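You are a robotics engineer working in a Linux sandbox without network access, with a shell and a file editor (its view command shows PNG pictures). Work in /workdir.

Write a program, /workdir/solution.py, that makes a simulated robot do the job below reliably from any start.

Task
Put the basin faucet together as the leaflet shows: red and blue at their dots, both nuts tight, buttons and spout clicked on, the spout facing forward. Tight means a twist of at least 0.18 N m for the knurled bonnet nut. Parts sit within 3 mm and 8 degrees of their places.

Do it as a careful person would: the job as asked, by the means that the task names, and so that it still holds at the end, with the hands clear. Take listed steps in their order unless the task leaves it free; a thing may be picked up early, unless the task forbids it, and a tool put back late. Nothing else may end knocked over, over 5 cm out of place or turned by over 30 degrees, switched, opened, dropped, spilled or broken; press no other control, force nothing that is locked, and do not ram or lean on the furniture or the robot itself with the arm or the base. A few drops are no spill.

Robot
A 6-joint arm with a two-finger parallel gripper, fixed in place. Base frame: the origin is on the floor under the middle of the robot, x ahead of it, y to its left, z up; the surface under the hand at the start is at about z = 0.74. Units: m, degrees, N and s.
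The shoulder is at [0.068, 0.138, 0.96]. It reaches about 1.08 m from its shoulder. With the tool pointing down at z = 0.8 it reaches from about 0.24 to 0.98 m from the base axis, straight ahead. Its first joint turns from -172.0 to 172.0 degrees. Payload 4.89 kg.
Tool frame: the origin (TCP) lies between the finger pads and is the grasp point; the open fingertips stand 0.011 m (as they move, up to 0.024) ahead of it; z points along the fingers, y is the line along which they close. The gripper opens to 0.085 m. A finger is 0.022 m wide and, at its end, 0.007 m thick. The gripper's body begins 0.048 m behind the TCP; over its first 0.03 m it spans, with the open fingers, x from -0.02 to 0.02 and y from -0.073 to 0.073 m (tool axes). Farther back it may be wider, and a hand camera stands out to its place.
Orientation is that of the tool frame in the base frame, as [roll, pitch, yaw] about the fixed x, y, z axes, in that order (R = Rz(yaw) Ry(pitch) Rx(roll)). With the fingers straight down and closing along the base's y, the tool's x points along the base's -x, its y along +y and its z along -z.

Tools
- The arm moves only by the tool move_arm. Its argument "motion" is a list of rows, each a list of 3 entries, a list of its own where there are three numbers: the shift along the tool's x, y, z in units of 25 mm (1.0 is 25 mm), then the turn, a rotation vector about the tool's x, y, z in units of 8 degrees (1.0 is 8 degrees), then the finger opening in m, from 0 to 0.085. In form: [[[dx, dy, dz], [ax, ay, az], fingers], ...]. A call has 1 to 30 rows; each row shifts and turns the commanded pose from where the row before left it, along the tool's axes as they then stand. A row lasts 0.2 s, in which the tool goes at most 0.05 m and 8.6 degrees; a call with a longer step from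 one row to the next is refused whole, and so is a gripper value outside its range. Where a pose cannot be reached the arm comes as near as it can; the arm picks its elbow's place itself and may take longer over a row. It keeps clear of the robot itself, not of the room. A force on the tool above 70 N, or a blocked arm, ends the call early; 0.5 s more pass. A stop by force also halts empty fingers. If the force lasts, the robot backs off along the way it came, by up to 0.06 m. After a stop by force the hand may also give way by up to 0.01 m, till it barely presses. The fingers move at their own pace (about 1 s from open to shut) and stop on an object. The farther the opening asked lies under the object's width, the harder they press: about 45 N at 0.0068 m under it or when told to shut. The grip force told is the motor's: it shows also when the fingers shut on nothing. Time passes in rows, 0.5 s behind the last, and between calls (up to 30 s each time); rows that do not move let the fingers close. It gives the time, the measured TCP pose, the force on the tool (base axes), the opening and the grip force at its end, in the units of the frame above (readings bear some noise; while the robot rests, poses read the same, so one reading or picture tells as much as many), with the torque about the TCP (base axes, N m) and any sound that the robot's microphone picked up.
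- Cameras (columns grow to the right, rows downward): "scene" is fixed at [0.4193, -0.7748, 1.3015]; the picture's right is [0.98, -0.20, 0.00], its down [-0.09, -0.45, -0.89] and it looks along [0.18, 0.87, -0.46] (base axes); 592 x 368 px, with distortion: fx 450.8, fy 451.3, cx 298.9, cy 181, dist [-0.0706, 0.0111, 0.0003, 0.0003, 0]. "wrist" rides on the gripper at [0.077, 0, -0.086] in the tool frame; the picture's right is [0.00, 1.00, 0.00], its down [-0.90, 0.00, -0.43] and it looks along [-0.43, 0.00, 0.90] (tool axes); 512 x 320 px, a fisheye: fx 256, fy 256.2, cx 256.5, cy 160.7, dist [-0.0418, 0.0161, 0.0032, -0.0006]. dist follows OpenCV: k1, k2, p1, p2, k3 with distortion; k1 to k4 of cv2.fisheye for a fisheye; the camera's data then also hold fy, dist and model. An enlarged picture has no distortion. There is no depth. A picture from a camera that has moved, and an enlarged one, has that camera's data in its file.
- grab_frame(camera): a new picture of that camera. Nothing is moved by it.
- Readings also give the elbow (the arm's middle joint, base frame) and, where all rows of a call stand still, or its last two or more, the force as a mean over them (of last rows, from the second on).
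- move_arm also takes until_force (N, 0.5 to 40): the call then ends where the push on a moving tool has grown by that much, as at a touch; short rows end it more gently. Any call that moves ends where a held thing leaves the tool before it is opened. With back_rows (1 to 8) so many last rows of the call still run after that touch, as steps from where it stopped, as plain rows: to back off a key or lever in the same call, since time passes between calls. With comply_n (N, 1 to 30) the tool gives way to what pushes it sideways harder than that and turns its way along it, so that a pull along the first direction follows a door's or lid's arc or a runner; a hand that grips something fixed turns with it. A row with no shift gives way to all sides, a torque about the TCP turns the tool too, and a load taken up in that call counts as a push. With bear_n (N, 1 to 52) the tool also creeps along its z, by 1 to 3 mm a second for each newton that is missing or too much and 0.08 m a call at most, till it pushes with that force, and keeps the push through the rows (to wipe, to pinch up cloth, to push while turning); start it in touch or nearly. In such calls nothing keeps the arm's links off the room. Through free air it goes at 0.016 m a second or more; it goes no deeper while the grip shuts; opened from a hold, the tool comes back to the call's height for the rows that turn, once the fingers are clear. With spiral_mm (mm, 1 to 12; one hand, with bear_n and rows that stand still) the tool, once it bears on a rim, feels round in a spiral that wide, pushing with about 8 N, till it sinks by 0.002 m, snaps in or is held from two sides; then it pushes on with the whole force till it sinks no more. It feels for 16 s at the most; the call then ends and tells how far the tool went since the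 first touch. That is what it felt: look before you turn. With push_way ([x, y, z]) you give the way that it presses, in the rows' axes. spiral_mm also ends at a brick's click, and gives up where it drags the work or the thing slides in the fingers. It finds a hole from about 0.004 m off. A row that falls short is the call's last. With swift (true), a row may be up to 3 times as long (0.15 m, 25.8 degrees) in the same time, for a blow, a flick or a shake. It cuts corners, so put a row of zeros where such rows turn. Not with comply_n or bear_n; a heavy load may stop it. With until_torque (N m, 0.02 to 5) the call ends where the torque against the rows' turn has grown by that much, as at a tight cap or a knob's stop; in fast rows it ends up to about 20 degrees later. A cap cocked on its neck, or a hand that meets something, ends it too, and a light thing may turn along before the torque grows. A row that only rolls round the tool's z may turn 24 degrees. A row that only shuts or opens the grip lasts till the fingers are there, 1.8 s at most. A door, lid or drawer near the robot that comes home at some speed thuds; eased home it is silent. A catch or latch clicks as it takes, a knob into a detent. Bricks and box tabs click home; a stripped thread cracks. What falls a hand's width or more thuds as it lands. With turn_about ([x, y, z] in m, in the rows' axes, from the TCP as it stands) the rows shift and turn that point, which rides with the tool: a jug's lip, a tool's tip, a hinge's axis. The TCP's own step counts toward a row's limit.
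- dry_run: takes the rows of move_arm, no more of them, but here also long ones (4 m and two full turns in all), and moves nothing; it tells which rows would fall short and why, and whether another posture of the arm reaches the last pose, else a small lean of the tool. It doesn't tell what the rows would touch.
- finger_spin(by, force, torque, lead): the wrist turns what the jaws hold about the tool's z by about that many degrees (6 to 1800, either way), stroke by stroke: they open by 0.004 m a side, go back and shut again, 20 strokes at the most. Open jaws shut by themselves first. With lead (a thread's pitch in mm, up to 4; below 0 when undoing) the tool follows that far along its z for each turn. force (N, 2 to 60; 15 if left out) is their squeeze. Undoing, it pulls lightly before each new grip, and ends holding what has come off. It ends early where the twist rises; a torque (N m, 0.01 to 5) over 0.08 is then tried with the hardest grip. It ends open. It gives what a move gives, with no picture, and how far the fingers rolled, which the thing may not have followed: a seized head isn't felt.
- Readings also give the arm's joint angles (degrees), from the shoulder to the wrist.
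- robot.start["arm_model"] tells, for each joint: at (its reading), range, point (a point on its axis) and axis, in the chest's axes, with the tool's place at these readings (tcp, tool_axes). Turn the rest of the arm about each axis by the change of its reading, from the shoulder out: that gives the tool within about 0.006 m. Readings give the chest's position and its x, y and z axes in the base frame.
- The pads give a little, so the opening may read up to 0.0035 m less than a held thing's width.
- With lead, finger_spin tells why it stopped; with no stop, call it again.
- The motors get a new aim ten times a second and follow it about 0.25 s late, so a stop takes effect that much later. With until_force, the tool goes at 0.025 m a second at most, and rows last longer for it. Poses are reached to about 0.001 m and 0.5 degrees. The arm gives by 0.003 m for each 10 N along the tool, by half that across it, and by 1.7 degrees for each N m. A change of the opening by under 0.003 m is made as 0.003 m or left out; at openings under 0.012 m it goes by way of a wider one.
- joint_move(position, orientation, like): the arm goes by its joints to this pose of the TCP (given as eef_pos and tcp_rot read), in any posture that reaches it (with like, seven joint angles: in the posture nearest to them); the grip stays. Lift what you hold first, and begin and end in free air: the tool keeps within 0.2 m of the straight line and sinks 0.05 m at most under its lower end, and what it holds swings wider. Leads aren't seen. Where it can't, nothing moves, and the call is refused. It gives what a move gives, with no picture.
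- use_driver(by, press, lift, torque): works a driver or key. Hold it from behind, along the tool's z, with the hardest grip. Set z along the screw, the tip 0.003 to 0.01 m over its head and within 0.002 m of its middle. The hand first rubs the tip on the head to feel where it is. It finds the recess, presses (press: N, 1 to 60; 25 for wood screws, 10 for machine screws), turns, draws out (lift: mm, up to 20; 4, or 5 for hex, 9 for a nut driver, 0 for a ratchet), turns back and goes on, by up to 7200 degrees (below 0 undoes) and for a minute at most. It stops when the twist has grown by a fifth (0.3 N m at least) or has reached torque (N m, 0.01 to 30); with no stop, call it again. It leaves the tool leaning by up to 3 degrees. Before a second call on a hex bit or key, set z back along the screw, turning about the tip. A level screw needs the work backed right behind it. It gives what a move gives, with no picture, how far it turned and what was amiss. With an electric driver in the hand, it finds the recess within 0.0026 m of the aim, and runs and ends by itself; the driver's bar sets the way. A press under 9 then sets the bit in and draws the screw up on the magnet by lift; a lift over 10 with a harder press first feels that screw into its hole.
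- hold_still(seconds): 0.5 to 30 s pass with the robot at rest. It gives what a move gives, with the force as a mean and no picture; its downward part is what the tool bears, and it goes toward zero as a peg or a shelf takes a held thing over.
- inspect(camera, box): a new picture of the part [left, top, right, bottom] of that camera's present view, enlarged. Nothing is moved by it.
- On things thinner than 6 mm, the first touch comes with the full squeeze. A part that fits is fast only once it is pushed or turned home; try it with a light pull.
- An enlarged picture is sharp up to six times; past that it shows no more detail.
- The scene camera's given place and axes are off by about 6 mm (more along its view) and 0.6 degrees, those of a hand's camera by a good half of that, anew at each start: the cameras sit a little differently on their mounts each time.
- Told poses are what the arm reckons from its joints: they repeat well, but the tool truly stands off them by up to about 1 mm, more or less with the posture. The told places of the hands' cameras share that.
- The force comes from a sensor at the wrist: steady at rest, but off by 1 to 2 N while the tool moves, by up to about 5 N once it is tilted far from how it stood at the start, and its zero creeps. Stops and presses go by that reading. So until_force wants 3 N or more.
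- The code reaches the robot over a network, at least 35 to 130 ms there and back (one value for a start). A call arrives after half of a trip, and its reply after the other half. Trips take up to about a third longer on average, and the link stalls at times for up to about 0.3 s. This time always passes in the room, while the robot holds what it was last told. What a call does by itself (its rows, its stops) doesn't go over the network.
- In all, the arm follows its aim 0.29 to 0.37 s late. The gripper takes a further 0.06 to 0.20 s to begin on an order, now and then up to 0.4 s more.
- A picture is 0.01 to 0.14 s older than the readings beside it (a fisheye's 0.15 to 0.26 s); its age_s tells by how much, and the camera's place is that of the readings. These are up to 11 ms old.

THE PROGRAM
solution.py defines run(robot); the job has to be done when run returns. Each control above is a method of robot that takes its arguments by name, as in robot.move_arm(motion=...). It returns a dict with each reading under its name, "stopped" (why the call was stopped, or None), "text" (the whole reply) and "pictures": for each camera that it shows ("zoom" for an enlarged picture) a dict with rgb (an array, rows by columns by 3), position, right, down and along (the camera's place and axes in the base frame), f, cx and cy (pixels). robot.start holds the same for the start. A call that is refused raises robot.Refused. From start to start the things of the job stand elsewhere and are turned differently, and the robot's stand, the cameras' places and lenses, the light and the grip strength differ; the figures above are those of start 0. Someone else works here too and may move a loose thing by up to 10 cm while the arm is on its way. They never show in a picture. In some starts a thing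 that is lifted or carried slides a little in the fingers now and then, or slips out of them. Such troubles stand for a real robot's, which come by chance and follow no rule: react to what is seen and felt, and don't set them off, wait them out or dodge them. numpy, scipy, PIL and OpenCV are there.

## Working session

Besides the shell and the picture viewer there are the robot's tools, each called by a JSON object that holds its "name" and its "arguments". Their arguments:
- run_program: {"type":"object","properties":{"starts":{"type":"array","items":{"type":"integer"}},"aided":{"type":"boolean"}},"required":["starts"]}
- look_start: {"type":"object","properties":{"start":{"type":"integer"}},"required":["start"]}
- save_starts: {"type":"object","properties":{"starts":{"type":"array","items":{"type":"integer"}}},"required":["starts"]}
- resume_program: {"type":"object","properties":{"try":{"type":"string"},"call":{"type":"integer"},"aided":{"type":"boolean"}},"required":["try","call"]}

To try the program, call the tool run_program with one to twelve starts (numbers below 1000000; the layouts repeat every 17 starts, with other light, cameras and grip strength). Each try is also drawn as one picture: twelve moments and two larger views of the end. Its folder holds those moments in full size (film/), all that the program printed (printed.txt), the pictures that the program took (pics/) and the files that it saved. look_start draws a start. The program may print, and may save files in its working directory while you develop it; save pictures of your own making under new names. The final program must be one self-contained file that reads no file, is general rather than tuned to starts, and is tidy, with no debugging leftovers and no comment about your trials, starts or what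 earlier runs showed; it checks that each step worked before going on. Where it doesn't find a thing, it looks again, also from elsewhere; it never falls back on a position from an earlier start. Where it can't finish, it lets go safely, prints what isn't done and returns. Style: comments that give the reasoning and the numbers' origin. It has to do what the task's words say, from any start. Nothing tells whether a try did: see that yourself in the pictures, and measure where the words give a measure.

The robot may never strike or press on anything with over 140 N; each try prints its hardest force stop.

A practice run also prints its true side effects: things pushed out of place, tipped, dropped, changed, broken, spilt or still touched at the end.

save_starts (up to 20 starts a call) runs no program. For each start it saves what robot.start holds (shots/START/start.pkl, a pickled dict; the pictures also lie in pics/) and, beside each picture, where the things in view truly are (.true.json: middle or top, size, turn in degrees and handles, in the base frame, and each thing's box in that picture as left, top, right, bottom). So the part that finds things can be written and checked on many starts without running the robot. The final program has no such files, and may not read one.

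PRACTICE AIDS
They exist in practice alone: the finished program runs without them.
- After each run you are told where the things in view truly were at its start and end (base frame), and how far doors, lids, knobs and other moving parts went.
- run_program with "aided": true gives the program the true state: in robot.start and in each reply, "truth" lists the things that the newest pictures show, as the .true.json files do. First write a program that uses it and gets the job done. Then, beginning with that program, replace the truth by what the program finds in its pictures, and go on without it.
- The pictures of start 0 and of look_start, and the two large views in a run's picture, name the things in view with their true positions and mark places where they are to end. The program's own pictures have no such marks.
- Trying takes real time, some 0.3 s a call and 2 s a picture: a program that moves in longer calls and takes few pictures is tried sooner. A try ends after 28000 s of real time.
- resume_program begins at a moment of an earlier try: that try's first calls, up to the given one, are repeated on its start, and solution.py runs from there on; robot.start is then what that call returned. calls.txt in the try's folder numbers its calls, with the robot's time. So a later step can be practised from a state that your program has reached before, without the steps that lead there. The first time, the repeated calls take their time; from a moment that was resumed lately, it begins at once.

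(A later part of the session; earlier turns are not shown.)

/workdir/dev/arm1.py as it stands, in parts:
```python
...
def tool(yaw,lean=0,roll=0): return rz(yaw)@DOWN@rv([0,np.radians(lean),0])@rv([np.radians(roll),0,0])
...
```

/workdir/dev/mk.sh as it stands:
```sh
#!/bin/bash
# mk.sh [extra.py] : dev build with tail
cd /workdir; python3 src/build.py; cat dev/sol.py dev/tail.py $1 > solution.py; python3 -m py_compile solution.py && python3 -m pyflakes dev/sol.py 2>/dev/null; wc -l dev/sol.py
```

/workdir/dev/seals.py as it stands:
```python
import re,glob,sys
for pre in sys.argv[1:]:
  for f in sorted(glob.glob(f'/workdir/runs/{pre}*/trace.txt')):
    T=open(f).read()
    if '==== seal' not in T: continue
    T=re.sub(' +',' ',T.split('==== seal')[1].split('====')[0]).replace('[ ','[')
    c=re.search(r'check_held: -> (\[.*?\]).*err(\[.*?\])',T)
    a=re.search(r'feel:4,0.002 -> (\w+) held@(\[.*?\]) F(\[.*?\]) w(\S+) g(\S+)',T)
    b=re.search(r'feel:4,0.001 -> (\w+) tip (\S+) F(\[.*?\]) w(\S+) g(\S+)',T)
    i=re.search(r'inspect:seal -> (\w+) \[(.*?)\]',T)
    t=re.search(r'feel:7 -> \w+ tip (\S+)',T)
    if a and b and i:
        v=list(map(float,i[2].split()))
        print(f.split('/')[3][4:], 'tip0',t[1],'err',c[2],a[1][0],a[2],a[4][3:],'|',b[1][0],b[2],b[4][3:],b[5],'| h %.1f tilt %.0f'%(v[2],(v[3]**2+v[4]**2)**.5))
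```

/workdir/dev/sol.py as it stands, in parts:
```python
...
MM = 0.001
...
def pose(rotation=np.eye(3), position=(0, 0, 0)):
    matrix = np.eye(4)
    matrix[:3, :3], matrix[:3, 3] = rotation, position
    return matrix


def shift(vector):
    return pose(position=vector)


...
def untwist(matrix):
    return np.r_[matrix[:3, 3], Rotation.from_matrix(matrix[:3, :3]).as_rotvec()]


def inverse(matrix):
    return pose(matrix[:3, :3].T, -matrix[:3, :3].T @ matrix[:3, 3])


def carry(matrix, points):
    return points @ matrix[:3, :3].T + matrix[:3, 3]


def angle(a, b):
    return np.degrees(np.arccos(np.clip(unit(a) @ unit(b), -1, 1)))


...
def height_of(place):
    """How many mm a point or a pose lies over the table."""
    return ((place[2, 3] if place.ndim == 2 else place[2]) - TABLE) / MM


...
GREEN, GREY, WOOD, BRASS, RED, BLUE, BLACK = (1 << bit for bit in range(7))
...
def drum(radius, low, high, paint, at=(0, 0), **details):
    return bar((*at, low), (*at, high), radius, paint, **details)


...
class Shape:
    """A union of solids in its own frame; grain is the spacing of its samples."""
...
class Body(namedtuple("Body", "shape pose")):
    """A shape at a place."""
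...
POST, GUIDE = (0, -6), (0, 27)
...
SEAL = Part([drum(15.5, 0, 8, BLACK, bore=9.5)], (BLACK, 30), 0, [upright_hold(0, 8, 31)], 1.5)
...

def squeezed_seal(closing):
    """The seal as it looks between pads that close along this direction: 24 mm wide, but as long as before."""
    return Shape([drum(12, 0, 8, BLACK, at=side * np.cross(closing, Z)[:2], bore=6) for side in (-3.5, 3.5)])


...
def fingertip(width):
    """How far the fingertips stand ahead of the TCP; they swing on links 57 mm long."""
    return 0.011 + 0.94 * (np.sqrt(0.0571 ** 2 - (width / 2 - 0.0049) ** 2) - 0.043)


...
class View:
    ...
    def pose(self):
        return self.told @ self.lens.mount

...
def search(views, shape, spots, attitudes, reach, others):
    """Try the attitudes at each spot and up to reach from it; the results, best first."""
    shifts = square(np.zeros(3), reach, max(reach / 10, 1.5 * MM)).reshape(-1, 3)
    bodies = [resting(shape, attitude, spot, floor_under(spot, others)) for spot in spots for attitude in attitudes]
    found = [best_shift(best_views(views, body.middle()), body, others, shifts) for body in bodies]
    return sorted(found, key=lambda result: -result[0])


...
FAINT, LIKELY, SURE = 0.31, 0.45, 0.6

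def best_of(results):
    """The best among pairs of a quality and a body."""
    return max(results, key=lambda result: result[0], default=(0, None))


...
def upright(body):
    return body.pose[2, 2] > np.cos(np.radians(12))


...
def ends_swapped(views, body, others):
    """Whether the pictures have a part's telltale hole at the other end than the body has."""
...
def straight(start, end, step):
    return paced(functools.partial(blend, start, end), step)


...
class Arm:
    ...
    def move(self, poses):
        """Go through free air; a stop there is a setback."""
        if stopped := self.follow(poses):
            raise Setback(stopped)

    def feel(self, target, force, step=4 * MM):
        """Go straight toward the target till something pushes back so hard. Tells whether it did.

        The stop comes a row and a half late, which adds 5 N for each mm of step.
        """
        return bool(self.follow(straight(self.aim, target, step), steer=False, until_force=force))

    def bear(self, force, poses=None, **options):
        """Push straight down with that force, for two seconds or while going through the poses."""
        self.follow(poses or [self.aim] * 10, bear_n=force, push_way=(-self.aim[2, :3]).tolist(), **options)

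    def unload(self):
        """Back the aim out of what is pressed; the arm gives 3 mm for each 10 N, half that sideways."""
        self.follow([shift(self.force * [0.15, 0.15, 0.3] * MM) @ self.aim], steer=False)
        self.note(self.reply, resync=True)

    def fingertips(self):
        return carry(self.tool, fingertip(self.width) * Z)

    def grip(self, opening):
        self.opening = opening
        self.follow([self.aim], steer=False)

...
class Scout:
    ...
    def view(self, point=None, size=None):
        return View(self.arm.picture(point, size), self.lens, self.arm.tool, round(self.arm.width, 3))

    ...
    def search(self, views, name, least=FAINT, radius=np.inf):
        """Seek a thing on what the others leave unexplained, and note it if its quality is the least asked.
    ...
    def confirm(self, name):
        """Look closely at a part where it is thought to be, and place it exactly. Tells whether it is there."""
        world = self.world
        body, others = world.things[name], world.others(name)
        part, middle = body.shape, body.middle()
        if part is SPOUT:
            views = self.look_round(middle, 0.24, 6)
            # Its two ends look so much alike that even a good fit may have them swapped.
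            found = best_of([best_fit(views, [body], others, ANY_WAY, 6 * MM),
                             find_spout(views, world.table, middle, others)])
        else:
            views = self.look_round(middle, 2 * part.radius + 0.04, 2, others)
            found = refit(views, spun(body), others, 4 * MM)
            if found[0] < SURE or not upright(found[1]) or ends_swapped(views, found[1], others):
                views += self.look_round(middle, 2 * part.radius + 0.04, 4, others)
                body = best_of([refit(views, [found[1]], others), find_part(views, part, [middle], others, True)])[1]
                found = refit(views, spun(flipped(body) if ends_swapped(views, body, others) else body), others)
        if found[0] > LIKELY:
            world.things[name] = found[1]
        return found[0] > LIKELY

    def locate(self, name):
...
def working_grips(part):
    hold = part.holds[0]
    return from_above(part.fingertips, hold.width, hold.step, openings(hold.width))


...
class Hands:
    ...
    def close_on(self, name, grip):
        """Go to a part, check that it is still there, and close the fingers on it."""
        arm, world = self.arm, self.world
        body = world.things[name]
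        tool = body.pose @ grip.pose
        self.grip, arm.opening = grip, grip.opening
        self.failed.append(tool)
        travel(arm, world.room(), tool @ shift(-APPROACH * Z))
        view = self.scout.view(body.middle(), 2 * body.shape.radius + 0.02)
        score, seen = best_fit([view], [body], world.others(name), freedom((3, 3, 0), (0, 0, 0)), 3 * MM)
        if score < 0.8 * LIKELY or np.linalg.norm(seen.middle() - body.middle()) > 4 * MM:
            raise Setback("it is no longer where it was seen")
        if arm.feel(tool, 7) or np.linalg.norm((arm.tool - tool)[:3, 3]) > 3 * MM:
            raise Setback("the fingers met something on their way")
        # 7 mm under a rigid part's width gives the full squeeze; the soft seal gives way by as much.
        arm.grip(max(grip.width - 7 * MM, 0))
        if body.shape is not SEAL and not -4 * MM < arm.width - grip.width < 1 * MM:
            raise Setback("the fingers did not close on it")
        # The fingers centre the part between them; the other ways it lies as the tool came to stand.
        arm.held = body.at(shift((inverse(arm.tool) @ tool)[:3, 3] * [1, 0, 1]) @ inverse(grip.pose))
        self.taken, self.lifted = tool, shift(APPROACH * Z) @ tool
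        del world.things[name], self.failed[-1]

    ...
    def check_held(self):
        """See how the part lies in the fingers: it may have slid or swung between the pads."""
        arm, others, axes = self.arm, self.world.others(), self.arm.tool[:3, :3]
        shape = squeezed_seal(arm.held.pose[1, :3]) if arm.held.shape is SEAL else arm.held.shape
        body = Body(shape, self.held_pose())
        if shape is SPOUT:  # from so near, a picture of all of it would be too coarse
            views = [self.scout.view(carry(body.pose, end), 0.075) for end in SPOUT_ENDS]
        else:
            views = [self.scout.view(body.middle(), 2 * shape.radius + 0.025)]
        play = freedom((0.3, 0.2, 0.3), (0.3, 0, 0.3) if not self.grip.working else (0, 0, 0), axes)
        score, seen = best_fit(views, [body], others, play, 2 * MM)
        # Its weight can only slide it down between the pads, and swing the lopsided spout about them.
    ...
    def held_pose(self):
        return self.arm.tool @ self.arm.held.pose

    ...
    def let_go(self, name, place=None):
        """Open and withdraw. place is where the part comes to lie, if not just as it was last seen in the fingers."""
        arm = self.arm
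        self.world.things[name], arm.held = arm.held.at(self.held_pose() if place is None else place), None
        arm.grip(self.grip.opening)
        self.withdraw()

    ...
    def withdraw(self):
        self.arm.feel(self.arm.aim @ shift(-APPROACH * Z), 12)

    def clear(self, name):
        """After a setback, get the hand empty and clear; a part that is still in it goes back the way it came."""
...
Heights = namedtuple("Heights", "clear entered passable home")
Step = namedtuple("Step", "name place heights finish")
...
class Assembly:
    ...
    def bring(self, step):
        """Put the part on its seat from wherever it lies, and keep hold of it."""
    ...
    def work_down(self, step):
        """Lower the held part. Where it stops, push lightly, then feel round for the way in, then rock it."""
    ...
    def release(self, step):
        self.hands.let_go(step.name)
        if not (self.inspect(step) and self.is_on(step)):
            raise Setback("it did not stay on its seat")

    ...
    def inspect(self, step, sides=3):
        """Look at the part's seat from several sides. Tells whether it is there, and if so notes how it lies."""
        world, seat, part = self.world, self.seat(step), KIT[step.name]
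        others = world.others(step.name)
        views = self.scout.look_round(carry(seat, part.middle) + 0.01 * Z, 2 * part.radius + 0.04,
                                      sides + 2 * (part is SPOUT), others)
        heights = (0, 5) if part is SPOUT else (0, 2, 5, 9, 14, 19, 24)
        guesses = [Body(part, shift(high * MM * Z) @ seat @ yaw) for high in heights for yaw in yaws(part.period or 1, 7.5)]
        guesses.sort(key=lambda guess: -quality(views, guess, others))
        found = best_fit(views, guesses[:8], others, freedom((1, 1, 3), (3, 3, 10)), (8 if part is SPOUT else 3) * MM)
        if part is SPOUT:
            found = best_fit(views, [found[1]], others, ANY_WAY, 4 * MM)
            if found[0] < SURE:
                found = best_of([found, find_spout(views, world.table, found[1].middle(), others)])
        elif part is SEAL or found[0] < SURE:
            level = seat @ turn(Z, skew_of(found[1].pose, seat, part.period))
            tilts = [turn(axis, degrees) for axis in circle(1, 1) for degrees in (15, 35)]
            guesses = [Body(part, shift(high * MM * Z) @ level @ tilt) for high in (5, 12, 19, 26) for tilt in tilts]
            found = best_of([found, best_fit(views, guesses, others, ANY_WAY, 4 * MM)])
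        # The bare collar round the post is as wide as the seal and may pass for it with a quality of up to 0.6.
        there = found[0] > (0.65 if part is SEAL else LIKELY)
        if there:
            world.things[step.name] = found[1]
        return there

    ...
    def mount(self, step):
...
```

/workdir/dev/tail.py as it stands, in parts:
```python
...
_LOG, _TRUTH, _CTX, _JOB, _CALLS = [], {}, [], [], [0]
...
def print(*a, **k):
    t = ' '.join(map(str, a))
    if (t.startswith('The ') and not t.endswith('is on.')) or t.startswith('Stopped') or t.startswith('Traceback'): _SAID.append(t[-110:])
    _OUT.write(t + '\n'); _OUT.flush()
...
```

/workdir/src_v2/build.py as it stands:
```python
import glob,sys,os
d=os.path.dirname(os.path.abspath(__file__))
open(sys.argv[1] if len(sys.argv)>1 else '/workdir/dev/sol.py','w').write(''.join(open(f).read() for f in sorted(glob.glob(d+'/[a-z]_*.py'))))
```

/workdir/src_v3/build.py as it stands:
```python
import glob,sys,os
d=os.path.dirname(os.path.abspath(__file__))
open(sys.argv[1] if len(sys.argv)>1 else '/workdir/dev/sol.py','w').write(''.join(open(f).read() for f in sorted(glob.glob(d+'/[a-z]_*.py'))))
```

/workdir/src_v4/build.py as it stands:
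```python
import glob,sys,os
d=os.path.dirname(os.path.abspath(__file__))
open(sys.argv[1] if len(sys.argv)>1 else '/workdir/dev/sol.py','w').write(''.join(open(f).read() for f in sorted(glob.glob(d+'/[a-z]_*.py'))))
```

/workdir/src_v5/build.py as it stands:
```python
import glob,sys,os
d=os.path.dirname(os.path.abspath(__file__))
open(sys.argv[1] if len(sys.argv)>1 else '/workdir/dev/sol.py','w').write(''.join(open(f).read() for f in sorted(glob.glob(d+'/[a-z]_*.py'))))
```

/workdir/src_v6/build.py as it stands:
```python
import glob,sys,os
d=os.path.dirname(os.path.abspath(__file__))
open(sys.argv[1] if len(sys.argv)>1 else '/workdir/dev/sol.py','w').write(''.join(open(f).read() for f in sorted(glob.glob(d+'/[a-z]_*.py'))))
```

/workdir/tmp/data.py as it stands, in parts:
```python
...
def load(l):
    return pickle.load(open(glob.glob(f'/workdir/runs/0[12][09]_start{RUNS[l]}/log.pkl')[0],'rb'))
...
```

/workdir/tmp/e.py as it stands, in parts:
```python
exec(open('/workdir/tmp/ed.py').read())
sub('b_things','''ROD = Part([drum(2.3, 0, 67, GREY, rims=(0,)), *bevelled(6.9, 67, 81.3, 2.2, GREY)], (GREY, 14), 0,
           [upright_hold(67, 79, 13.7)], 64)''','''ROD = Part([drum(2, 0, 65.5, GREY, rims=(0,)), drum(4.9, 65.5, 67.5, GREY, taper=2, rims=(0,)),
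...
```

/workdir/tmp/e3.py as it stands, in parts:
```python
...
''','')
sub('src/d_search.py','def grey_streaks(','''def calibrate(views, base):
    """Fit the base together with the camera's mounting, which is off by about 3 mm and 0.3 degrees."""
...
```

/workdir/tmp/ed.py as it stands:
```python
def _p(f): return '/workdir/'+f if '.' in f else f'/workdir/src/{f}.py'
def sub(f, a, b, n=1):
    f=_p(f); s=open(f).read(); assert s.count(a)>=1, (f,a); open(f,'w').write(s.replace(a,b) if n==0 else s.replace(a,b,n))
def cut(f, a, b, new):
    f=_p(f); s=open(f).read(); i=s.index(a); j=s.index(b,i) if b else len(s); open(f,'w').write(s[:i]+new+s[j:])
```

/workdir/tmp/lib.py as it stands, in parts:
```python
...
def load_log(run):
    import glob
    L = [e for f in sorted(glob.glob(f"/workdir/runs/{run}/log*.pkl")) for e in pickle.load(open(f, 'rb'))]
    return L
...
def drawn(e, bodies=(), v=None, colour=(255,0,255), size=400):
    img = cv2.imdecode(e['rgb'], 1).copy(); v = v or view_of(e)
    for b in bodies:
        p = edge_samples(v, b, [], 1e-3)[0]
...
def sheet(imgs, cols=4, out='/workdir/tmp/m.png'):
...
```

```bash
cd /workdir; cat > tmp/t2.py <<'EOF'
exec(open('/workdir/tmp/lib.py').read())
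ims=[]
for run,ps in (('052_start291',(27,28,29,30)),('052_start298',(27,28,29,30)),('052_start292',(26,27)),('052_start301',(26,27))):
    L = load_log(run)
    for p in ps:
        ims.append(drawn(L[p], size=300)); print(run,p,L[p]['ctx'], [t['centre'] for k, v in L[p]['truth'].items() if 'seal' in k for t in v])
sheet(ims)
EOF
python3 tmp/t2.py; for r in 290 291 292 293 294 295 296 297 298 299 300 301; do dev/tr 052_start$r seal | grep -E "feel:4,0.002.*held" | cut -c1-150; done; dev/tr 052_start292 seal | head -22 | cut -c1-170; sed -n 84,93p runs/052_start298/calls.txt | cut -c1-330
```

```text
052_start291 27 ['check_held:'] [[0.449, 0.448, 0.816], [0.609, 0.274, 0.744]]
052_start291 28 ['inspect:seal'] [[0.48, 0.462, 0.774], [0.449, 0.448, 0.816], [0.609, 0.274, 0.744]]
052_start291 29 ['inspect:seal'] [[0.48, 0.462, 0.774], [0.449, 0.448, 0.816], [0.609, 0.274, 0.744]]
052_start291 30 ['inspect:seal'] [[0.48, 0.462, 0.774], [0.449, 0.448, 0.816], [0.609, 0.274, 0.744]]
052_start298 27 ['check_held:'] [[0.266, 0.671, 0.816], [0.059, 0.735, 0.744]]
052_start298 28 ['inspect:seal'] [[0.062, 0.458, 0.756], [0.266, 0.671, 0.816], [0.059, 0.735, 0.744]]
052_start298 29 ['inspect:seal'] [[0.062, 0.458, 0.756], [0.266, 0.671, 0.816], [0.059, 0.735, 0.744]]
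052_start298 30 ['inspect:seal'] [[0.062, 0.458, 0.756], [0.266, 0.671, 0.816], [0.059, 0.735, 0.744]]
052_start292 26 ['check_held:'] [[0.371, 0.574, 0.744], [0.301, 0.546, 0.744]]
052_start292 27 ['confirm:seal'] [[0.371, 0.574, 0.744], [0.301, 0.546, 0.744]]
052_start301 26 ['close_on:seal'] [[0.645, 0.388, 0.744]]
052_start301 27 ['check_held:'] [[0.701, 0.445, 0.744], [0.645, 0.388, 0.744]]
 188.4 #90 p28 feel:4,0.002 -> False held@[ 0.08 -5.53 59.63] F[-0.4 -0.1 1.2] w0.0251 g8.6 
 198.1 #89 p28 feel:4,0.002 -> False held@[ 1.15 -4.82 60.46] F[-1. -0.4 2.8] w0.0235 g2.8 
 199.6 #89 p27 feel:4,0.002 -> False held@[-135.51 -139.09 -1.2 ] F[-0.2 -0.1 0.2] w0.0243 g0.0 
 304.4 #141 p42 feel:4,0.002 -> False held@[ 1.33 -5.77 60.77] F[-0.3 -1.3 3.1] w0.0219 g5.0 
 196.6 #89 p28 feel:4,0.002 -> False held@[ 0.18 -4.7 59.71] F[-0.2 0.3 1.3] w0.0248 g2.0 
 195.1 #89 p28 feel:4,0.002 -> False held@[-1.07 -5.16 60.3 ] F[ 0.6 -1.4 2.9] w0.0235 g4.8 
 185.4 #92 p29 feel:4,0.002 -> False held@[ 0.78 -5.54 59.93] F[0.2 0.2 3.1] w0.0228 g3.4 
 194.6 #92 p29 feel:4,0.002 -> False held@[-0.68 -5.53 60.75] F[0.6 0.3 3. ] w0.022 g5.3 
 267.4 #122 p37 feel:4,0.002 -> False held@[ 1.15 -7. 59.24] F[-0.7 0.6 1.3] w0.0249 g2.9 
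 193.1 #89 p28 feel:4,0.002 -> False held@[-0.14 -6.78 59.04] F[0. 0.3 0.5] w0.0236 g2.9 
 188.5 #89 p28 feel:4,0.002 -> False held@[ 1.31 -6.7 59.97] F[ 0.2 -0.1 0.1] w0.0223 g4.0 
 184.4 #89 p28 feel:4,0.002 -> True held@[ 57.54 -174.2 -0.75] F[-0.1 0.1 -0.4] w0.0229 g4.0 
 224.6 #108 p32 feel:4,0.002 -> False held@[-0.94 -5.72 59.67] F[0.4 0.1 1.9] w0.0249 g2.7 
 201.6 #91 p28 feel:4,0.002 -> False held@[ 234.37 -113. -1.1 ] F[-0.5 0.1 0. ] w0.0243 g0.1 
 303.9 #143 p43 feel:4,0.002 -> False held@[ 0.34 -4.26 59.11] F[-1.4 -0.7 4.1] w0.0243 g2.4 
==== seal #70 cpu 151
 fit refit (0.776,<seal [300.45 545.99 4. ] up1.00 yaw-0 err[-0.5 -0. -0. ]>)
 159.3 #76 p25 confirm:seal -> True <seal [300.45 545.99 4. ] up1.00 yaw-0 err[-0.5 -0. -0. ]>
 159.3 #76 p25 plan:seal -> Plan(0.60 w0.049 work [ 0. 0. 24.82] z[ 0. 0. -1.]) 
 fit close_on (0.776,<seal [300.19 546.64 4. ] up1.00 yaw-0 err[-0.8 0.6 -0. ]>)
 175.7 #80 p26 feel:7 -> False tip 4.2 F[-0.3 0. -0.3] w0.0492 g0.1 
 177.0 #81 p26 close_on:seal -> [ 0.26 0. 25.1 ] axis[ 0. 0. -57.3] <seal [300.56 546.1 4. ] up1.00 yaw0 err[-0.4 0.1 -0. ]>
 180.4 #82 p26 feel:14 -> False held@[-135.87 -139.37 50.3 ] F[ 0. -0.6 -0.3] w0.0243 g0.0 
 fit check_held (0.121,<None [447.85 666.86 76.31] up1.00 yaw-5>)
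 fit check_held (0.127,<None [447.91 666.69 78.21] up1.00 yaw-5>)
The seal: it can't be made out in the fingers.
 190.1 #87 p27 feel:14 -> False held@[ 0.68 -6.58 121.5 ] F[ 0.3 -0.3 -0.2] w0.0243 g0.0 
 199.6 #89 p27 feel:4,0.002 -> False held@[-135.51 -139.09 -1.2 ] F[-0.2 -0.1 0.2] w0.0243 g0.0 
 204.3 #91 p27 feel:12 -> False tip 52.3 F[ 0.2 -0.4 -0.3] w0.0492 g0.0 
 fit refit (0.0141,<seal [300.25 545.65 4. ] up1.00 yaw-0 err[-0.8 -0.3 -0. ]>)
 fit refit (0.0103,<seal [300.02 545.42 4. ] up1.00 yaw-0 err[-1. -0.6 -0. ]>)
 fit refit (0.0102,<seal [299.78 545.19 4. ] up1.00 yaw-0 err[-1.2 -0.8 -0. ]>)
 233.2 #109 p33 confirm:seal -> False <seal [300.45 545.99 4. ] up1.00 yaw-0 err[-0.5 -0. -0. ]>
 260.7 #124 p38 search:seal,0.6,0.2 -> 0.719 <seal [370.31 574.54 4. ] up1.00 yaw0 err[-0.7 0.5 -0. ]>
 fit refit (0.787,<seal [370.75 574.58 4. ] up1.00 yaw-0 err[-0.2 0.6 -0. ]>)
 276.1 #130 p40 confirm:seal -> True <seal [370.75 574.58 4. ] up1.00 yaw-0 err[-0.2 0.6 -0. ]>
 276.1 #130 p40 plan:seal -> Plan(0.55 w0.049 work [ 0. 0. 24.82] z[ 0. 0. -1.]) 
84 184.4 s move_arm
85 188.4 s move_arm
86 189.5 s hold_still
87 189.6 s inspect
88 190.9 s move_arm
89 193.1 s move_arm
90 194.5 s move_arm
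91 197.9 s move_arm
92 201.7 s move_arm
93 202.8 s hold_still
```

View /workdir/tmp/m.png

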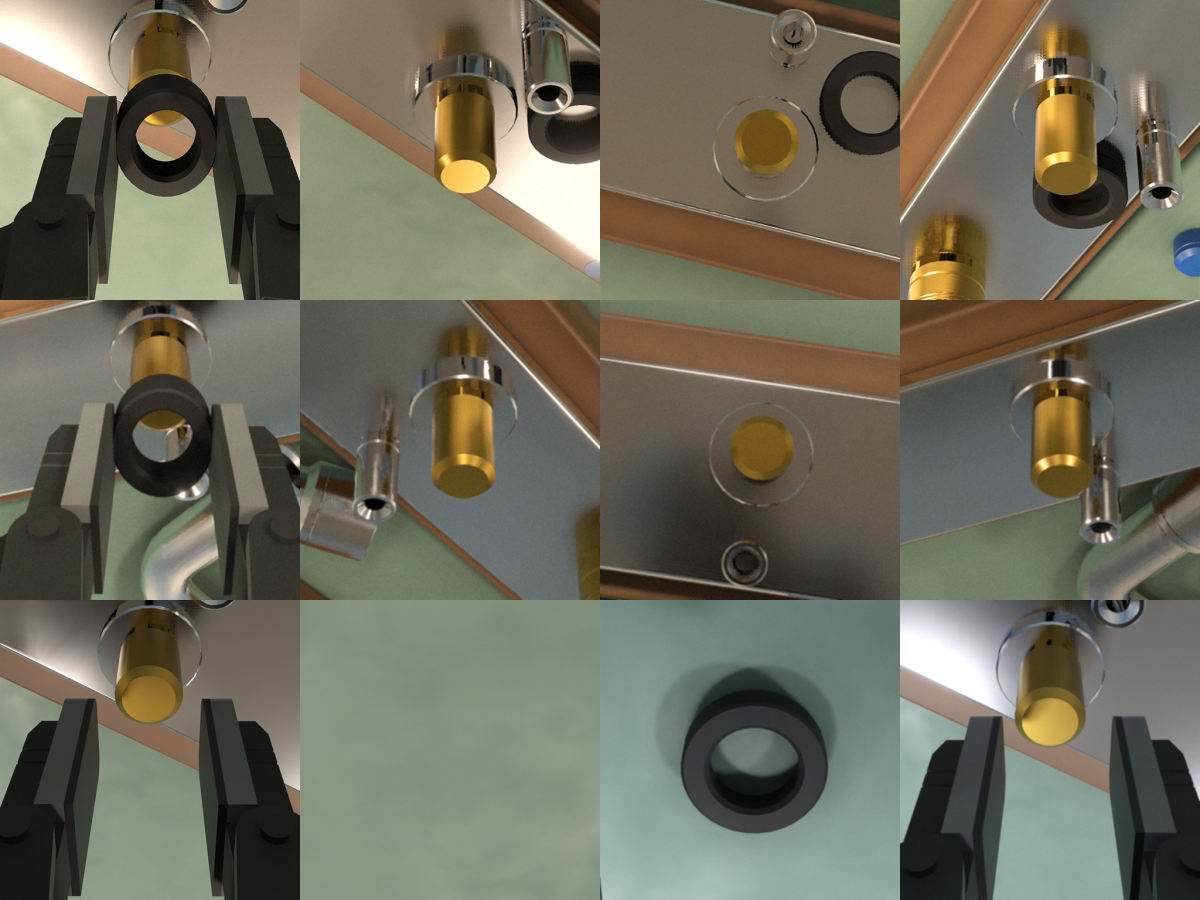

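```bash
cd /workdir; grep -n -A22 "def push_over" src_v5/i_job.py; grep -n -A16 "def work_down" src_v5/i_job.py; grep -n '"seal", POST' src_v5/i_job.py; python3 dev/seals.py 048 | cut -c1-250; python3 dev/seals.py 045 | cut -c1-250;  python3 dev/seals.py 042 | cut -c1-250
```

```text
197:    def push_over(self, step):
198-        """As the fingers ease off, the seal rounds out and centres itself; they then straddle the post."""
199-        arm = self.arm
200-        if arm.held:
201-            seal, arm.held = arm.held, None
202-            arm.grip(0.029)
203-            arm.feel(shift(-3 * MM * Z) @ arm.aim, 4, 1 * MM)
204-            arm.held = seal
205-            self.release(step)
206-        self.touch_top(step, 8, 0.021)
207-        arm.bear(15)
208-        # A millimetre off centre, it hangs on the post's bevel however hard it is pressed.
209-        if height_of(arm.fingertips()) > 64:
210-            arm.bear(15, spiral_mm=2)
211-            self.hands.withdraw()
212-            self.touch_top(step, 8, 0.021)
213-        self.press(lambda: height_of(arm.fingertips()) < step.heights.home + 10)
214-        self.hands.withdraw()
215-
216-    def swing_and_click(self, step):
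217-        """Once it has clicked the spout no longer swivels, so it is turned to the front first."""
218-        arm, hands, seat = self.arm, self.hands, self.seat(step)
219-        self.hold(step)
95:    def work_down(self, step):
96-        """Lower the held part. Where it stops, push lightly, then feel round for the way in, then rock it."""
97-        arm, hands = self.arm, self.hands
98-        if arm.held.shape is SEAL:
99-            # Its hole is squeezed too narrow for the post, so it is only set on the post's tip, 59 mm up.
100-            arm.feel(shift((59 - height_of(hands.held_pose())) * MM * Z) @ arm.aim, 4, 2 * MM)
101-            return
102-        spiral = functools.partial(arm.bear, 10, spiral_mm=3)
103-        remedies = [lambda: arm.bear(10), spiral, spiral, lambda: self.rock(2), spiral, lambda: self.rock(3), spiral]
104-        while True:
105-            way = max(height_of(hands.held_pose()) - step.heights.home + 6, 3)
106-            if not arm.feel(shift(-way * MM * Z) @ arm.aim, 4, 2 * MM):
107-                raise Setback("it finds nothing to rest on")
108-            if height_of(hands.held_pose()) < step.heights.entered:
109-                return
110-            if not remedies:
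111-                raise Setback("it does not go on")
40:                Step("seal", POST, Heights(72, 62, 36.5, 34.5), self.push_over),
start272 tip0 4.4 err [-0.5 -0.7 0.3] F [-0.49 -6.19 59.44] 242 | F 59.4 293 1.8 | h 22.9 tilt 1
start273 tip0 3.9 err [-0.5 0.9 0.2] F [-0.08 -6.34 59.59] 244 | T 59.9 3 3.5 | h 22.8 tilt 8
start275 tip0 4.6 err [-0. -0.5 -0.5] F [0.45 -6.27 59.47] 244 | T 61.6 308 8.9 | h 20.7 tilt 25
start276 tip0 3.9 err [-0.1 -1.1 -0.4] F [0.17 -6.1 60.32] 23 | T 60.7 308 8.9 | h 23.9 tilt 16
start279 tip0 4.7 err [0. -0.6 -0.5] F [-0.28 -5.84 59.38] 248 | T 62.0 3 4.2 | h 22.9 tilt 2
start280 tip0 4.4 err [0.2 0.1 0.4] F [0.25 -5.78 59.52] 235 | T 59.6 299 2.1 | h 22.5 tilt 1
start281 tip0 4.5 err [0.8 0.5 -0.6] F [-0.01 -6.14 59.8 ] 229 | T 60.7 288 2.4 | h 23.4 tilt 3
start282 tip0 3.8 err [-0.6 0.5 -0.1] F [-0.57 -5.93 59.65] 248 | T 60.6 296 2.7 | h 22.6 tilt 3
start283 tip0 5.8 err [-1. 0.4 0. ] T [217.15 -157.13 -2.27] 243 | F 58.2 291 1.9 | h 22.4 tilt 3
start284 tip0 4.5 err [0.5 0.2 0.2] F [-0.08 -5.2 59.61] 248 | F 58.3 292 2.4 | h 22.3 tilt 1
start285 tip0 4.0 err [-0.2 -0.9 -0.5] F [-0.14 -6.24 59.36] 236 | F 57.8 293 2.0 | h 22.2 tilt 1
start287 tip0 3.9 err [-1.1 0.3 -0.5] F [0.08 -5.76 59.3 ] 236 | T 59.6 293 3.1 | h 22.5 tilt 4
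start236 tip0 4.3 err [0.3 -1.4 -0.6] F [0.38 -5.71 59.35] 248 | F 59.0 293 1.7 | h 22.8 tilt 2
start237 tip0 3.9 err [-1.5 -0.7 -0.6] F [-0.23 -6.04 59.59] 249 | T 60.0 3 2.2 | h 23.0 tilt 6
start238 tip0 4.1 err [-0.6 0.1 0.4] F [-0.05 -6.09 59.47] 248 | F 59.2 301 2.1 | h 22.7 tilt 3
start240 tip0 4.3 err [-0.6 -0.6 -0.3] F [-0.45 -5.76 59.35] 24 | F 59.4 292 1.8 | h 21.9 tilt 1
start243 tip0 4.4 err [0.5 -0.5 0.1] F [0.15 -5.9 58.99] 253 | T 61.3 299 3.4 | h 23.6 tilt 0
start244 tip0 4.1 err [0.3 -0.3 0.4] F [0.44 -6.39 58.6 ] 256 | T 59.7 296 3.3 | h 23.2 tilt 7
start245 tip0 4.1 err [0.4 -0.1 0.6] F [0.56 -5.97 60.08] 229 | F 59.0 295 2.0 | h 22.7 tilt 1
start257 tip0 3.5 err [0.3 0.4 -0.4] F [0.3 -5.95 59.61] 249 | T 61.0 3 4.0 | h 22.7 tilt 6
start207 tip0 4.4 err [0.7 0.1 -0. ] F [0.14 -5.89 60. ] 24 | F 59.1 3 1.3 | h 22.7 tilt 2
start208 tip0 4.3 err [-0.2 0.5 -0.2] F [-0.18 -5.68 59.69] 249 | F 59.2 293 3.0 | h 21.9 tilt 2
start213 tip0 4.5 err [0.4 0.1 -0.7] F [-0.16 -5.83 59.52] 241 | T 61.8 292 2.3 | h 22.9 tilt 3
start214 tip0 3.1 err [-0.6 -0.1 0. ] F [-0.01 -5.94 59.52] 248 | T 59.0 296 2.4 | h 22.7 tilt 1
start215 tip0 6.0 err [0.4 -0.1 -0.2] T [217.82 -156.31 -0.33] 231 | F 60.1 296 1.5 | h 22.7 tilt 2
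start216 tip0 4.2 err [-1.6 -0.9 0. ] T [-0.26 -6.31 59.34] 235 | F 59.4 299 1.8 | h 22.1 tilt 2
start217 tip0 4.5 err [0.5 0.1 0.2] T [384.95 45.48 5.5 ] 24 | F 58.2 292 1.5 | h 22.7 tilt 2
start218 tip0 4.2 err [-1.2 0.7 -0.3] F [0.34 -6.48 59.33] 247 | F 60.2 293 1.9 | h 22.6 tilt 1
```

```bash
cd /workdir; cat > tmp/x.py <<'EOF'
import json
_Q = json.load(open('/workdir/tmp/queue.json')); _N = len([d for d in os.listdir('/workdir/runs')]) - _Q['base']
_V = _Q['variants'][min(max(_N, 0), len(_Q['variants'])-1)]
_STATE = f"/workdir/runs/052_start{_V['run']}/state_seal.pkl"
def _HOOK(j):
    arm, hands = j.arm, j.hands
    step = Step("seal", POST, Heights(72, 62, 36.5, 34.5), j.push_over)
    seat = j.seat(step); del j.world.things['seal']
    arm.opening = 0.024; hands.grip = working_grips(SEAL)[0]
    arm.held = Body(SEAL, pose(inverse(arm.tool)[:3, :3], np.array(_V['held']) * MM))
    off = arm.tool[:3, :2] @ _V['off'] * MM
    d = (seat - hands.held_pose())[:3, 3] * [1, 1, 0] + off
    arm.move(straight(arm.aim, shift(d) @ arm.aim, 0.01))
    j.work_down(step)
    seal, arm.held = arm.held, None
    notes = []
    for op, x in _V['ops']:
        if op == 'g': arm.grip(x * MM)
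        if op == 'f': arm.feel(shift(-x * MM * Z) @ arm.aim, 4, 1 * MM)
        if op == 'b': arm.bear(x)
        if op == 'c': arm.bear(x, comply_n=1)
        if op == 'u': arm.unload()
        notes.append(f"{op}{x}: tip {height_of(arm.fingertips()):.1f} F{arm.force} w{arm.width} g{arm.reply['finger_force']}")
    arm.held = seal
    hands.let_go('seal')
    ok = j.inspect(step)
    u = untwist(inverse(seat) @ j.world.things['seal'].pose)
    builtins.print(_N, _V['off'], ' | '.join(notes), '=>', ok, u[:3]*1e3, round(angle(j.world.things['seal'].pose[:3,2], Z)))
EOF
cat > tmp/q.py <<'EOF'
import json, os, sys
H={298:[-0.12,-0.24,25.86],291:[0.37,0.11,25.64]}
def queue(vs, first=1):
    json.dump(dict(base=len(os.listdir('/workdir/runs'))+first, variants=[dict(run=r, held=H[r], off=o, ops=ops) for r,o,ops in vs]), open('/workdir/tmp/queue.json','w'))
EOF
python3 -c "
exec(open('tmp/q.py').read())
B=[('g',29),('g',32.5)]
queue([(298,[0,0],[]),(298,[1.5,0],B)],0)"; dev/mk.sh tmp/x.py
```

```text
2066 dev/sol.py
```

{"name": "resume_program", "arguments": {"try": "052_start298", "call": 88}}

```text
start 298: the program ran to its end; ended at 216 s after 15 calls; force stops 0; side effects: none; picture: runs/053_start298/film.png
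truly, at the start (base frame, m): red valve cartridge middle [0.284, 0.563, 0.77], turned -164.0 degrees; chrome valve cover middle [-0.06, 0.652, 0.76], turned -138.0 degrees; cross handle middle [-0.037, 0.897, 0.748], turned 157.0 degrees; blue valve cartridge middle [0.08, 0.625, 0.77], turned 141.0 degrees; chrome valve cover middle [0.638, 0.775, 0.76], turned 37.0 degrees; cross handle middle [0.528, 0.574, 0.748], turned 142.0 degrees; black spout seal middle [0.059, 0.735, 0.744], turned -149.0 degrees; drain lift rod middle [0.05, 0.803, 0.793], turned 7.0 degrees; knurled bonnet nut middle [-0.045, 0.543, 0.748], turned 24.0 degrees; knurled bonnet nut middle [0.594, 0.672, 0.748], turned -96.0 degrees; blue index button middle [0.536, 0.794, 0.746], turned 100.0 degrees; faucet spout middle [0.232, 0.804, 0.759], turned -20.0 degrees
truly, at the end (base frame, m): red valve cartridge middle [0.284, 0.563, 0.77], turned -164.0 degrees; chrome valve cover middle [-0.06, 0.652, 0.76], turned -138.0 degrees; cross handle middle [-0.037, 0.897, 0.748], turned 157.0 degrees; blue valve cartridge middle [0.08, 0.625, 0.77], turned 141.0 degrees; chrome valve cover middle [0.638, 0.775, 0.76], turned 37.0 degrees; cross handle middle [0.528, 0.574, 0.748], turned 142.0 degrees; black spout seal middle [0.254, 0.589, 0.744], turned -92.0 degrees; drain lift rod middle [0.05, 0.803, 0.793], turned 7.0 degrees; knurled bonnet nut middle [-0.045, 0.543, 0.748], turned 24.0 degrees; red index button middle [0.119, 0.723, 0.746], turned 32.0 degrees; knurled bonnet nut middle [0.594, 0.672, 0.748], turned -96.0 degrees; blue index button middle [0.536, 0.794, 0.746], turned 100.0 degrees; faucet spout middle [0.232, 0.804, 0.759], turned -20.0 degrees; spout rest middle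 [0.134, 0.813, 0.768], turned 7.0 degrees
1 [1.5, 0] g29: tip 61.4 F[ 0.3  0.4 -0.8] w0.0293 g0.1 | g32.5: tip 61.9 F[ 0.3  0.5 -0.6] w0.0331 g0.0 => False [ 1.23 -0.28 24.64] 0

END mounted 0 t 215.6 calls 87 pics 3 cpu 7
```

{"name": "resume_program", "arguments": {"try": "052_start298", "call": 88}}

```text
start 298: the program ran to its end; ended at 216 s after 15 calls; force stops 0; side effects: none; picture: runs/054_start298/film.png
truly, at the start (base frame, m): red valve cartridge middle [0.284, 0.563, 0.77], turned -164.0 degrees; chrome valve cover middle [-0.06, 0.652, 0.76], turned -138.0 degrees; cross handle middle [-0.037, 0.897, 0.748], turned 157.0 degrees; blue valve cartridge middle [0.08, 0.625, 0.77], turned 141.0 degrees; chrome valve cover middle [0.638, 0.775, 0.76], turned 37.0 degrees; cross handle middle [0.528, 0.574, 0.748], turned 142.0 degrees; black spout seal middle [0.059, 0.735, 0.744], turned -149.0 degrees; drain lift rod middle [0.05, 0.803, 0.793], turned 7.0 degrees; knurled bonnet nut middle [-0.045, 0.543, 0.748], turned 24.0 degrees; knurled bonnet nut middle [0.594, 0.672, 0.748], turned -96.0 degrees; blue index button middle [0.536, 0.794, 0.746], turned 100.0 degrees; faucet spout middle [0.232, 0.804, 0.759], turned -20.0 degrees
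truly, at the end (base frame, m): red valve cartridge middle [0.284, 0.563, 0.77], turned -164.0 degrees; chrome valve cover middle [-0.06, 0.652, 0.76], turned -138.0 degrees; cross handle middle [-0.037, 0.897, 0.748], turned 157.0 degrees; blue valve cartridge middle [0.08, 0.625, 0.77], turned 141.0 degrees; chrome valve cover middle [0.638, 0.775, 0.76], turned 37.0 degrees; cross handle middle [0.528, 0.574, 0.748], turned 142.0 degrees; black spout seal middle [0.254, 0.589, 0.744], turned -92.0 degrees; drain lift rod middle [0.05, 0.803, 0.793], turned 7.0 degrees; knurled bonnet nut middle [-0.045, 0.543, 0.748], turned 24.0 degrees; red index button middle [0.119, 0.723, 0.746], turned 32.0 degrees; knurled bonnet nut middle [0.594, 0.672, 0.748], turned -96.0 degrees; blue index button middle [0.536, 0.794, 0.746], turned 100.0 degrees; faucet spout middle [0.232, 0.804, 0.759], turned -20.0 degrees; spout rest middle [0.134, 0.813, 0.768], turned 7.0 degrees
2 [1.5, 0] g29: tip 61.4 F[ 0.3  0.4 -0.8] w0.0293 g0.1 | g32.5: tip 61.9 F[ 0.3  0.5 -0.6] w0.0331 g0.0 => False [ 1.23 -0.28 24.64] 0

END mounted 0 t 215.6 calls 87 pics 3 cpu 7
```

```bash
cd /workdir; python3 -c "
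exec(open('tmp/q.py').read())
C=[('g',29),('f',3),('g',32.5)]
D=[('f',2),('g',27.5),('f',3),('g',30.5),('f',2)]
queue([(298,[0,0],[]),(298,[1.5,0],C),(298,[1.5,0],D)])"
```

```text
(no output)
```

{"name": "resume_program", "arguments": {"try": "052_start298", "call": 88}}

```text
start 298: the program ran to its end; ended at 214 s after 13 calls; force stops 0; side effects: none; picture: runs/055_start298/film.png
truly, at the start (base frame, m): red valve cartridge middle [0.284, 0.563, 0.77], turned -164.0 degrees; chrome valve cover middle [-0.06, 0.652, 0.76], turned -138.0 degrees; cross handle middle [-0.037, 0.897, 0.748], turned 157.0 degrees; blue valve cartridge middle [0.08, 0.625, 0.77], turned 141.0 degrees; chrome valve cover middle [0.638, 0.775, 0.76], turned 37.0 degrees; cross handle middle [0.528, 0.574, 0.748], turned 142.0 degrees; black spout seal middle [0.059, 0.735, 0.744], turned -149.0 degrees; drain lift rod middle [0.05, 0.803, 0.793], turned 7.0 degrees; knurled bonnet nut middle [-0.045, 0.543, 0.748], turned 24.0 degrees; knurled bonnet nut middle [0.594, 0.672, 0.748], turned -96.0 degrees; blue index button middle [0.536, 0.794, 0.746], turned 100.0 degrees; faucet spout middle [0.232, 0.804, 0.759], turned -20.0 degrees
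truly, at the end (base frame, m): red valve cartridge middle [0.284, 0.563, 0.77], turned -164.0 degrees; chrome valve cover middle [-0.06, 0.652, 0.76], turned -138.0 degrees; cross handle middle [-0.037, 0.897, 0.748], turned 157.0 degrees; blue valve cartridge middle [0.08, 0.625, 0.77], turned 141.0 degrees; chrome valve cover middle [0.638, 0.775, 0.76], turned 37.0 degrees; cross handle middle [0.528, 0.574, 0.748], turned 142.0 degrees; black spout seal middle [0.266, 0.671, 0.803], turned -172.0 degrees; drain lift rod middle [0.05, 0.803, 0.793], turned 7.0 degrees; knurled bonnet nut middle [-0.045, 0.543, 0.748], turned 24.0 degrees; red index button middle [0.119, 0.723, 0.746], turned 32.0 degrees; knurled bonnet nut middle [0.594, 0.672, 0.748], turned -96.0 degrees; blue index button middle [0.536, 0.794, 0.746], turned 100.0 degrees; faucet spout middle [0.232, 0.804, 0.759], turned -20.0 degrees; spout rest middle [0.134, 0.813, 0.768], turned 7.0 degrees
0 [0, 0]  => True [ 0.85 -0.31 22.71] 4

END mounted 0 t 213.9 calls 85 pics 3 cpu 7
```

{"name": "resume_program", "arguments": {"try": "052_start298", "call": 88}}

```text
start 298: the program ran to its end; ended at 217 s after 16 calls; force stops 0; side effects: none; picture: runs/056_start298/film.png
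truly, at the start (base frame, m): red valve cartridge middle [0.284, 0.563, 0.77], turned -164.0 degrees; chrome valve cover middle [-0.06, 0.652, 0.76], turned -138.0 degrees; cross handle middle [-0.037, 0.897, 0.748], turned 157.0 degrees; blue valve cartridge middle [0.08, 0.625, 0.77], turned 141.0 degrees; chrome valve cover middle [0.638, 0.775, 0.76], turned 37.0 degrees; cross handle middle [0.528, 0.574, 0.748], turned 142.0 degrees; black spout seal middle [0.059, 0.735, 0.744], turned -149.0 degrees; drain lift rod middle [0.05, 0.803, 0.793], turned 7.0 degrees; knurled bonnet nut middle [-0.045, 0.543, 0.748], turned 24.0 degrees; knurled bonnet nut middle [0.594, 0.672, 0.748], turned -96.0 degrees; blue index button middle [0.536, 0.794, 0.746], turned 100.0 degrees; faucet spout middle [0.232, 0.804, 0.759], turned -20.0 degrees
truly, at the end (base frame, m): red valve cartridge middle [0.284, 0.563, 0.77], turned -164.0 degrees; chrome valve cover middle [-0.06, 0.652, 0.76], turned -138.0 degrees; cross handle middle [-0.037, 0.897, 0.748], turned 157.0 degrees; blue valve cartridge middle [0.08, 0.625, 0.77], turned 141.0 degrees; chrome valve cover middle [0.638, 0.775, 0.76], turned 37.0 degrees; cross handle middle [0.528, 0.574, 0.748], turned 142.0 degrees; black spout seal middle [0.254, 0.589, 0.744], turned -92.0 degrees; drain lift rod middle [0.05, 0.803, 0.793], turned 7.0 degrees; knurled bonnet nut middle [-0.045, 0.543, 0.748], turned 24.0 degrees; red index button middle [0.119, 0.723, 0.746], turned 32.0 degrees; knurled bonnet nut middle [0.594, 0.672, 0.748], turned -96.0 degrees; blue index button middle [0.536, 0.794, 0.746], turned 100.0 degrees; faucet spout middle [0.232, 0.804, 0.759], turned -20.0 degrees; spout rest middle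 [0.134, 0.813, 0.768], turned 7.0 degrees
1 [1.5, 0] g29: tip 61.4 F[ 0.4  0.5 -0.6] w0.0293 g0.1 | f3: tip 58.8 F[0.3 0.2 0. ] w0.0293 g0.0 | g32.5: tip 59.2 F[0.2 0.3 0.2] w0.0331 g0.3 => False [ 1.18 -0.18 21.94] 0

END mounted 0 t 217.0 calls 88 pics 3 cpu 7
```

{"name": "resume_program", "arguments": {"try": "052_start298", "call": 88}}

```text
start 298: the program ran to its end; ended at 221 s after 18 calls; force stops 0; side effects: none; picture: runs/057_start298/film.png
truly, at the start (base frame, m): red valve cartridge middle [0.284, 0.563, 0.77], turned -164.0 degrees; chrome valve cover middle [-0.06, 0.652, 0.76], turned -138.0 degrees; cross handle middle [-0.037, 0.897, 0.748], turned 157.0 degrees; blue valve cartridge middle [0.08, 0.625, 0.77], turned 141.0 degrees; chrome valve cover middle [0.638, 0.775, 0.76], turned 37.0 degrees; cross handle middle [0.528, 0.574, 0.748], turned 142.0 degrees; black spout seal middle [0.059, 0.735, 0.744], turned -149.0 degrees; drain lift rod middle [0.05, 0.803, 0.793], turned 7.0 degrees; knurled bonnet nut middle [-0.045, 0.543, 0.748], turned 24.0 degrees; knurled bonnet nut middle [0.594, 0.672, 0.748], turned -96.0 degrees; blue index button middle [0.536, 0.794, 0.746], turned 100.0 degrees; faucet spout middle [0.232, 0.804, 0.759], turned -20.0 degrees
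truly, at the end (base frame, m): red valve cartridge middle [0.284, 0.563, 0.77], turned -164.0 degrees; chrome valve cover middle [-0.06, 0.652, 0.76], turned -138.0 degrees; cross handle middle [-0.037, 0.897, 0.748], turned 157.0 degrees; blue valve cartridge middle [0.08, 0.625, 0.77], turned 141.0 degrees; chrome valve cover middle [0.638, 0.775, 0.76], turned 37.0 degrees; cross handle middle [0.528, 0.574, 0.748], turned 142.0 degrees; black spout seal middle [0.266, 0.67, 0.802], turned -174.0 degrees; drain lift rod middle [0.05, 0.803, 0.793], turned 7.0 degrees; knurled bonnet nut middle [-0.045, 0.543, 0.748], turned 24.0 degrees; red index button middle [0.119, 0.723, 0.746], turned 32.0 degrees; knurled bonnet nut middle [0.594, 0.672, 0.748], turned -96.0 degrees; blue index button middle [0.536, 0.794, 0.746], turned 100.0 degrees; faucet spout middle [0.232, 0.804, 0.759], turned -20.0 degrees; spout rest middle [0.134, 0.813, 0.768], turned 7.0 degrees
2 [1.5, 0] f2: tip 60.7 F[ 0.1 -0.1 -0.3] w0.0232 g2.6 | g27.5: tip 61.3 F[ 0.1  0.2 -1. ] w0.0288 g2.3 | f3: tip 60.6 F[-0.4 -0.3  2.9] w0.0281 g2.5 | g30.5: tip 58.7 F[-0.1  0.6 -0.3] w0.0307 g0.0 | f2: tip 57.2 F[-0.2 -0.1 -0.5] w0.0307 g0.2 => True [ 1.24 -0.38 21.73] 14

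END mounted 0 t 220.6 calls 90 pics 3 cpu 7
```

```bash
cd /workdir; python3 - <<'EOF'
import glob,re
T=[];F=[]
for f in glob.glob('runs/0[345]*/trace.txt'):
    L=open(f).read().split('\n')
    for i,l in enumerate(L):
        if 'confirm:seal -> True' in l:
            m=re.search(r'fit refit \(([\d.]+),<seal .*up(\S+) .*err\[(.*?)\]',L[i-1])
            if m:
                e=max(abs(float(x)) for x in m.group(3).split())
                (T if e<3 else F).append((float(m.group(1)),m.group(2)))
print(sorted(T)[:16],len(T)); print(sorted(F)[-8:])
EOF
cat > tmp/e1.py <<'EOF'
exec(open('/workdir/tmp/ed.py').read())
cut('b_things', 'def squeezed_seal', 'PADS = ', '''def squeezed_seal(closing, width):
    """The seal as it looks between pads that close along this direction: only so wide, but as long as before."""
    radius, along = width / 2 / MM, np.cross(closing, Z)[:2]
    return Shape([drum(radius, 0, 8, BLACK, at=side * (15.5 - radius) * along, bore=radius - 6) for side in (-1, 1)])


''')
sub('h_hands', 'squeezed_seal(arm.held.pose[1, :3])', 'squeezed_seal(arm.held.pose[1, :3], arm.width)')
sub('h_hands', '''        # 7 mm under a rigid part's width gives the full squeeze; the soft seal gives way by as much.
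        arm.grip(max(grip.width - 7 * MM, 0))
''', '''        # 7 mm under a rigid part's width gives the full squeeze. The soft seal just gives way, and should stay round.
        arm.grip(grip.width - (4 if body.shape is SEAL else 7) * MM)
''')
sub('i_job', '''            # Its hole is squeezed too narrow for the post, so it is only set on the post's tip, 59 mm up.
            arm.feel(shift((59 - height_of(hands.held_pose())) * MM * Z) @ arm.aim, 4, 2 * MM)
''', '''            # The light grip can't push it over the post, so it is only set on the post's bevel, 57 mm up.
            arm.feel(shift((56.5 - height_of(hands.held_pose())) * MM * Z) @ arm.aim, 3, 1 * MM)
''')
sub('i_job', '''        if arm.held:
            self.release(step)
        if height_of(self.world''', '''        if arm.held:
            # Let go at once it may spring off the post, so the fingers first ease off and follow it down.
            seal, arm.held = arm.held, None
            arm.grip(0.0301)
            arm.feel(shift(-2 * MM * Z) @ arm.aim, 3, 1 * MM)
            arm.held = seal
            self.release(step)
        if height_of(self.world''')
sub('i_job', '''        # The bare collar round the post is as wide as the seal and may pass for it with a quality of up to 0.6.
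        there = found[0] > (0.65 if part is SEAL else LIKELY)
''', '''        there = found[0] > credible(part)
''')
sub('d_search', '''def best_of(results)''', '''def credible(part):
    """The quality from which close views are believed. Shadows and dark reflections pass for the seal up to 0.63."""
    return 0.65 if part is SEAL else LIKELY


def best_of(results)''')
sub('g_scout', '''            if found[0] < SURE or not upright(found[1]) or ends_swapped(views, found[1], others):''', '''            if found[0] < max(SURE, credible(part)) or not upright(found[1]) or ends_swapped(views, found[1], others):''')
sub('g_scout', '''        if found[0] > LIKELY:
            world.things[name] = found[1]
        return found[0] > LIKELY
''', '''        there = found[0] > credible(part)
        if there:
            world.things[name] = found[1]
        return there
''')
EOF
python3 tmp/e1.py
```

```text
[(0.714, '1.00'), (0.715, '1.00'), (0.724, '1.00'), (0.727, '1.00'), (0.73, '1.00'), (0.735, '1.00'), (0.743, '1.00'), (0.746, '1.00'), (0.747, '1.00'), (0.75, '1.00'), (0.753, '1.00'), (0.755, '1.00'), (0.756, '1.00'), (0.757, '1.00'), (0.757, '1.00'), (0.763, '1.00')] 57
[(0.541, '-0.01'), (0.556, '0.00'), (0.567, '0.02'), (0.569, '-0.02'), (0.594, '0.00'), (0.611, '1.00'), (0.641, '0.99'), (0.687, '1.00')]
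```

```bash
cd /workdir; cat > tmp/x.py <<'EOF'
def _HOOK(j):
    arm, hands = j.arm, j.hands
    rng = np.random.default_rng(int(abs(j.arm.robot.start['pictures']['scene']['position'][0])*1e6))
    step = Step("seal", POST, Heights(72, 62, 36.5, 34.5), j.push_over)
    hov = j.hands.hover; off = np.zeros(3); out = []
    j.hands.hover = lambda goal, height: hov(shift(off * (height > 0.03)) @ goal, height)
    for k in range(6):
        try:
            a = rng.uniform(0, 6.28); off[:] = rng.uniform(0.6, 1.6) * MM * np.array([np.cos(a), np.sin(a), 0])
            hands.clear('seal'); j.bring(step)
            s = f"{(off @ arm.tool[:3,:2]*1e3).round(1)} w{arm.width*1e3:.1f} h{height_of(hands.held_pose()):.1f}"
            seal, arm.held = arm.held, None
            arm.grip(0.0301); arm.feel(shift(-2 * MM * Z) @ arm.aim, 3, 1 * MM)
            s += f" w{arm.width*1e3:.1f}"
            arm.grip(0.049); p = carry(j.seat(step), 0.027 * Z); j.scout.view(p, 0.07)
            t = [t for n, L in _TRUTH.items() if 'seal' in n for t in L][0]
            ok = np.linalg.norm(t['centre'] - p) < 0.004
            out.append(s + (' ok' if ok else f" FELL {(t['centre'] - p)*1e3}"))
            if not ok: hands.withdraw(); j.world.last_seen['seal'] = p; break
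            arm.move(straight(arm.aim, shift((59 - height_of(carry(arm.tool, fingertip(0.027) * Z))) * MM * Z - off) @ arm.aim, 0.004))
            arm.grip(0.027); arm.held = seal
        except Setback as e: out.append(str(e)); j.world.last_seen['seal'] = arm.fingertips()
    builtins.print(' | '.join(out)); off[:] = 0
    j.mount(step)
EOF
dev/mk.sh tmp/x.py
```

```text
2077 dev/sol.py
```

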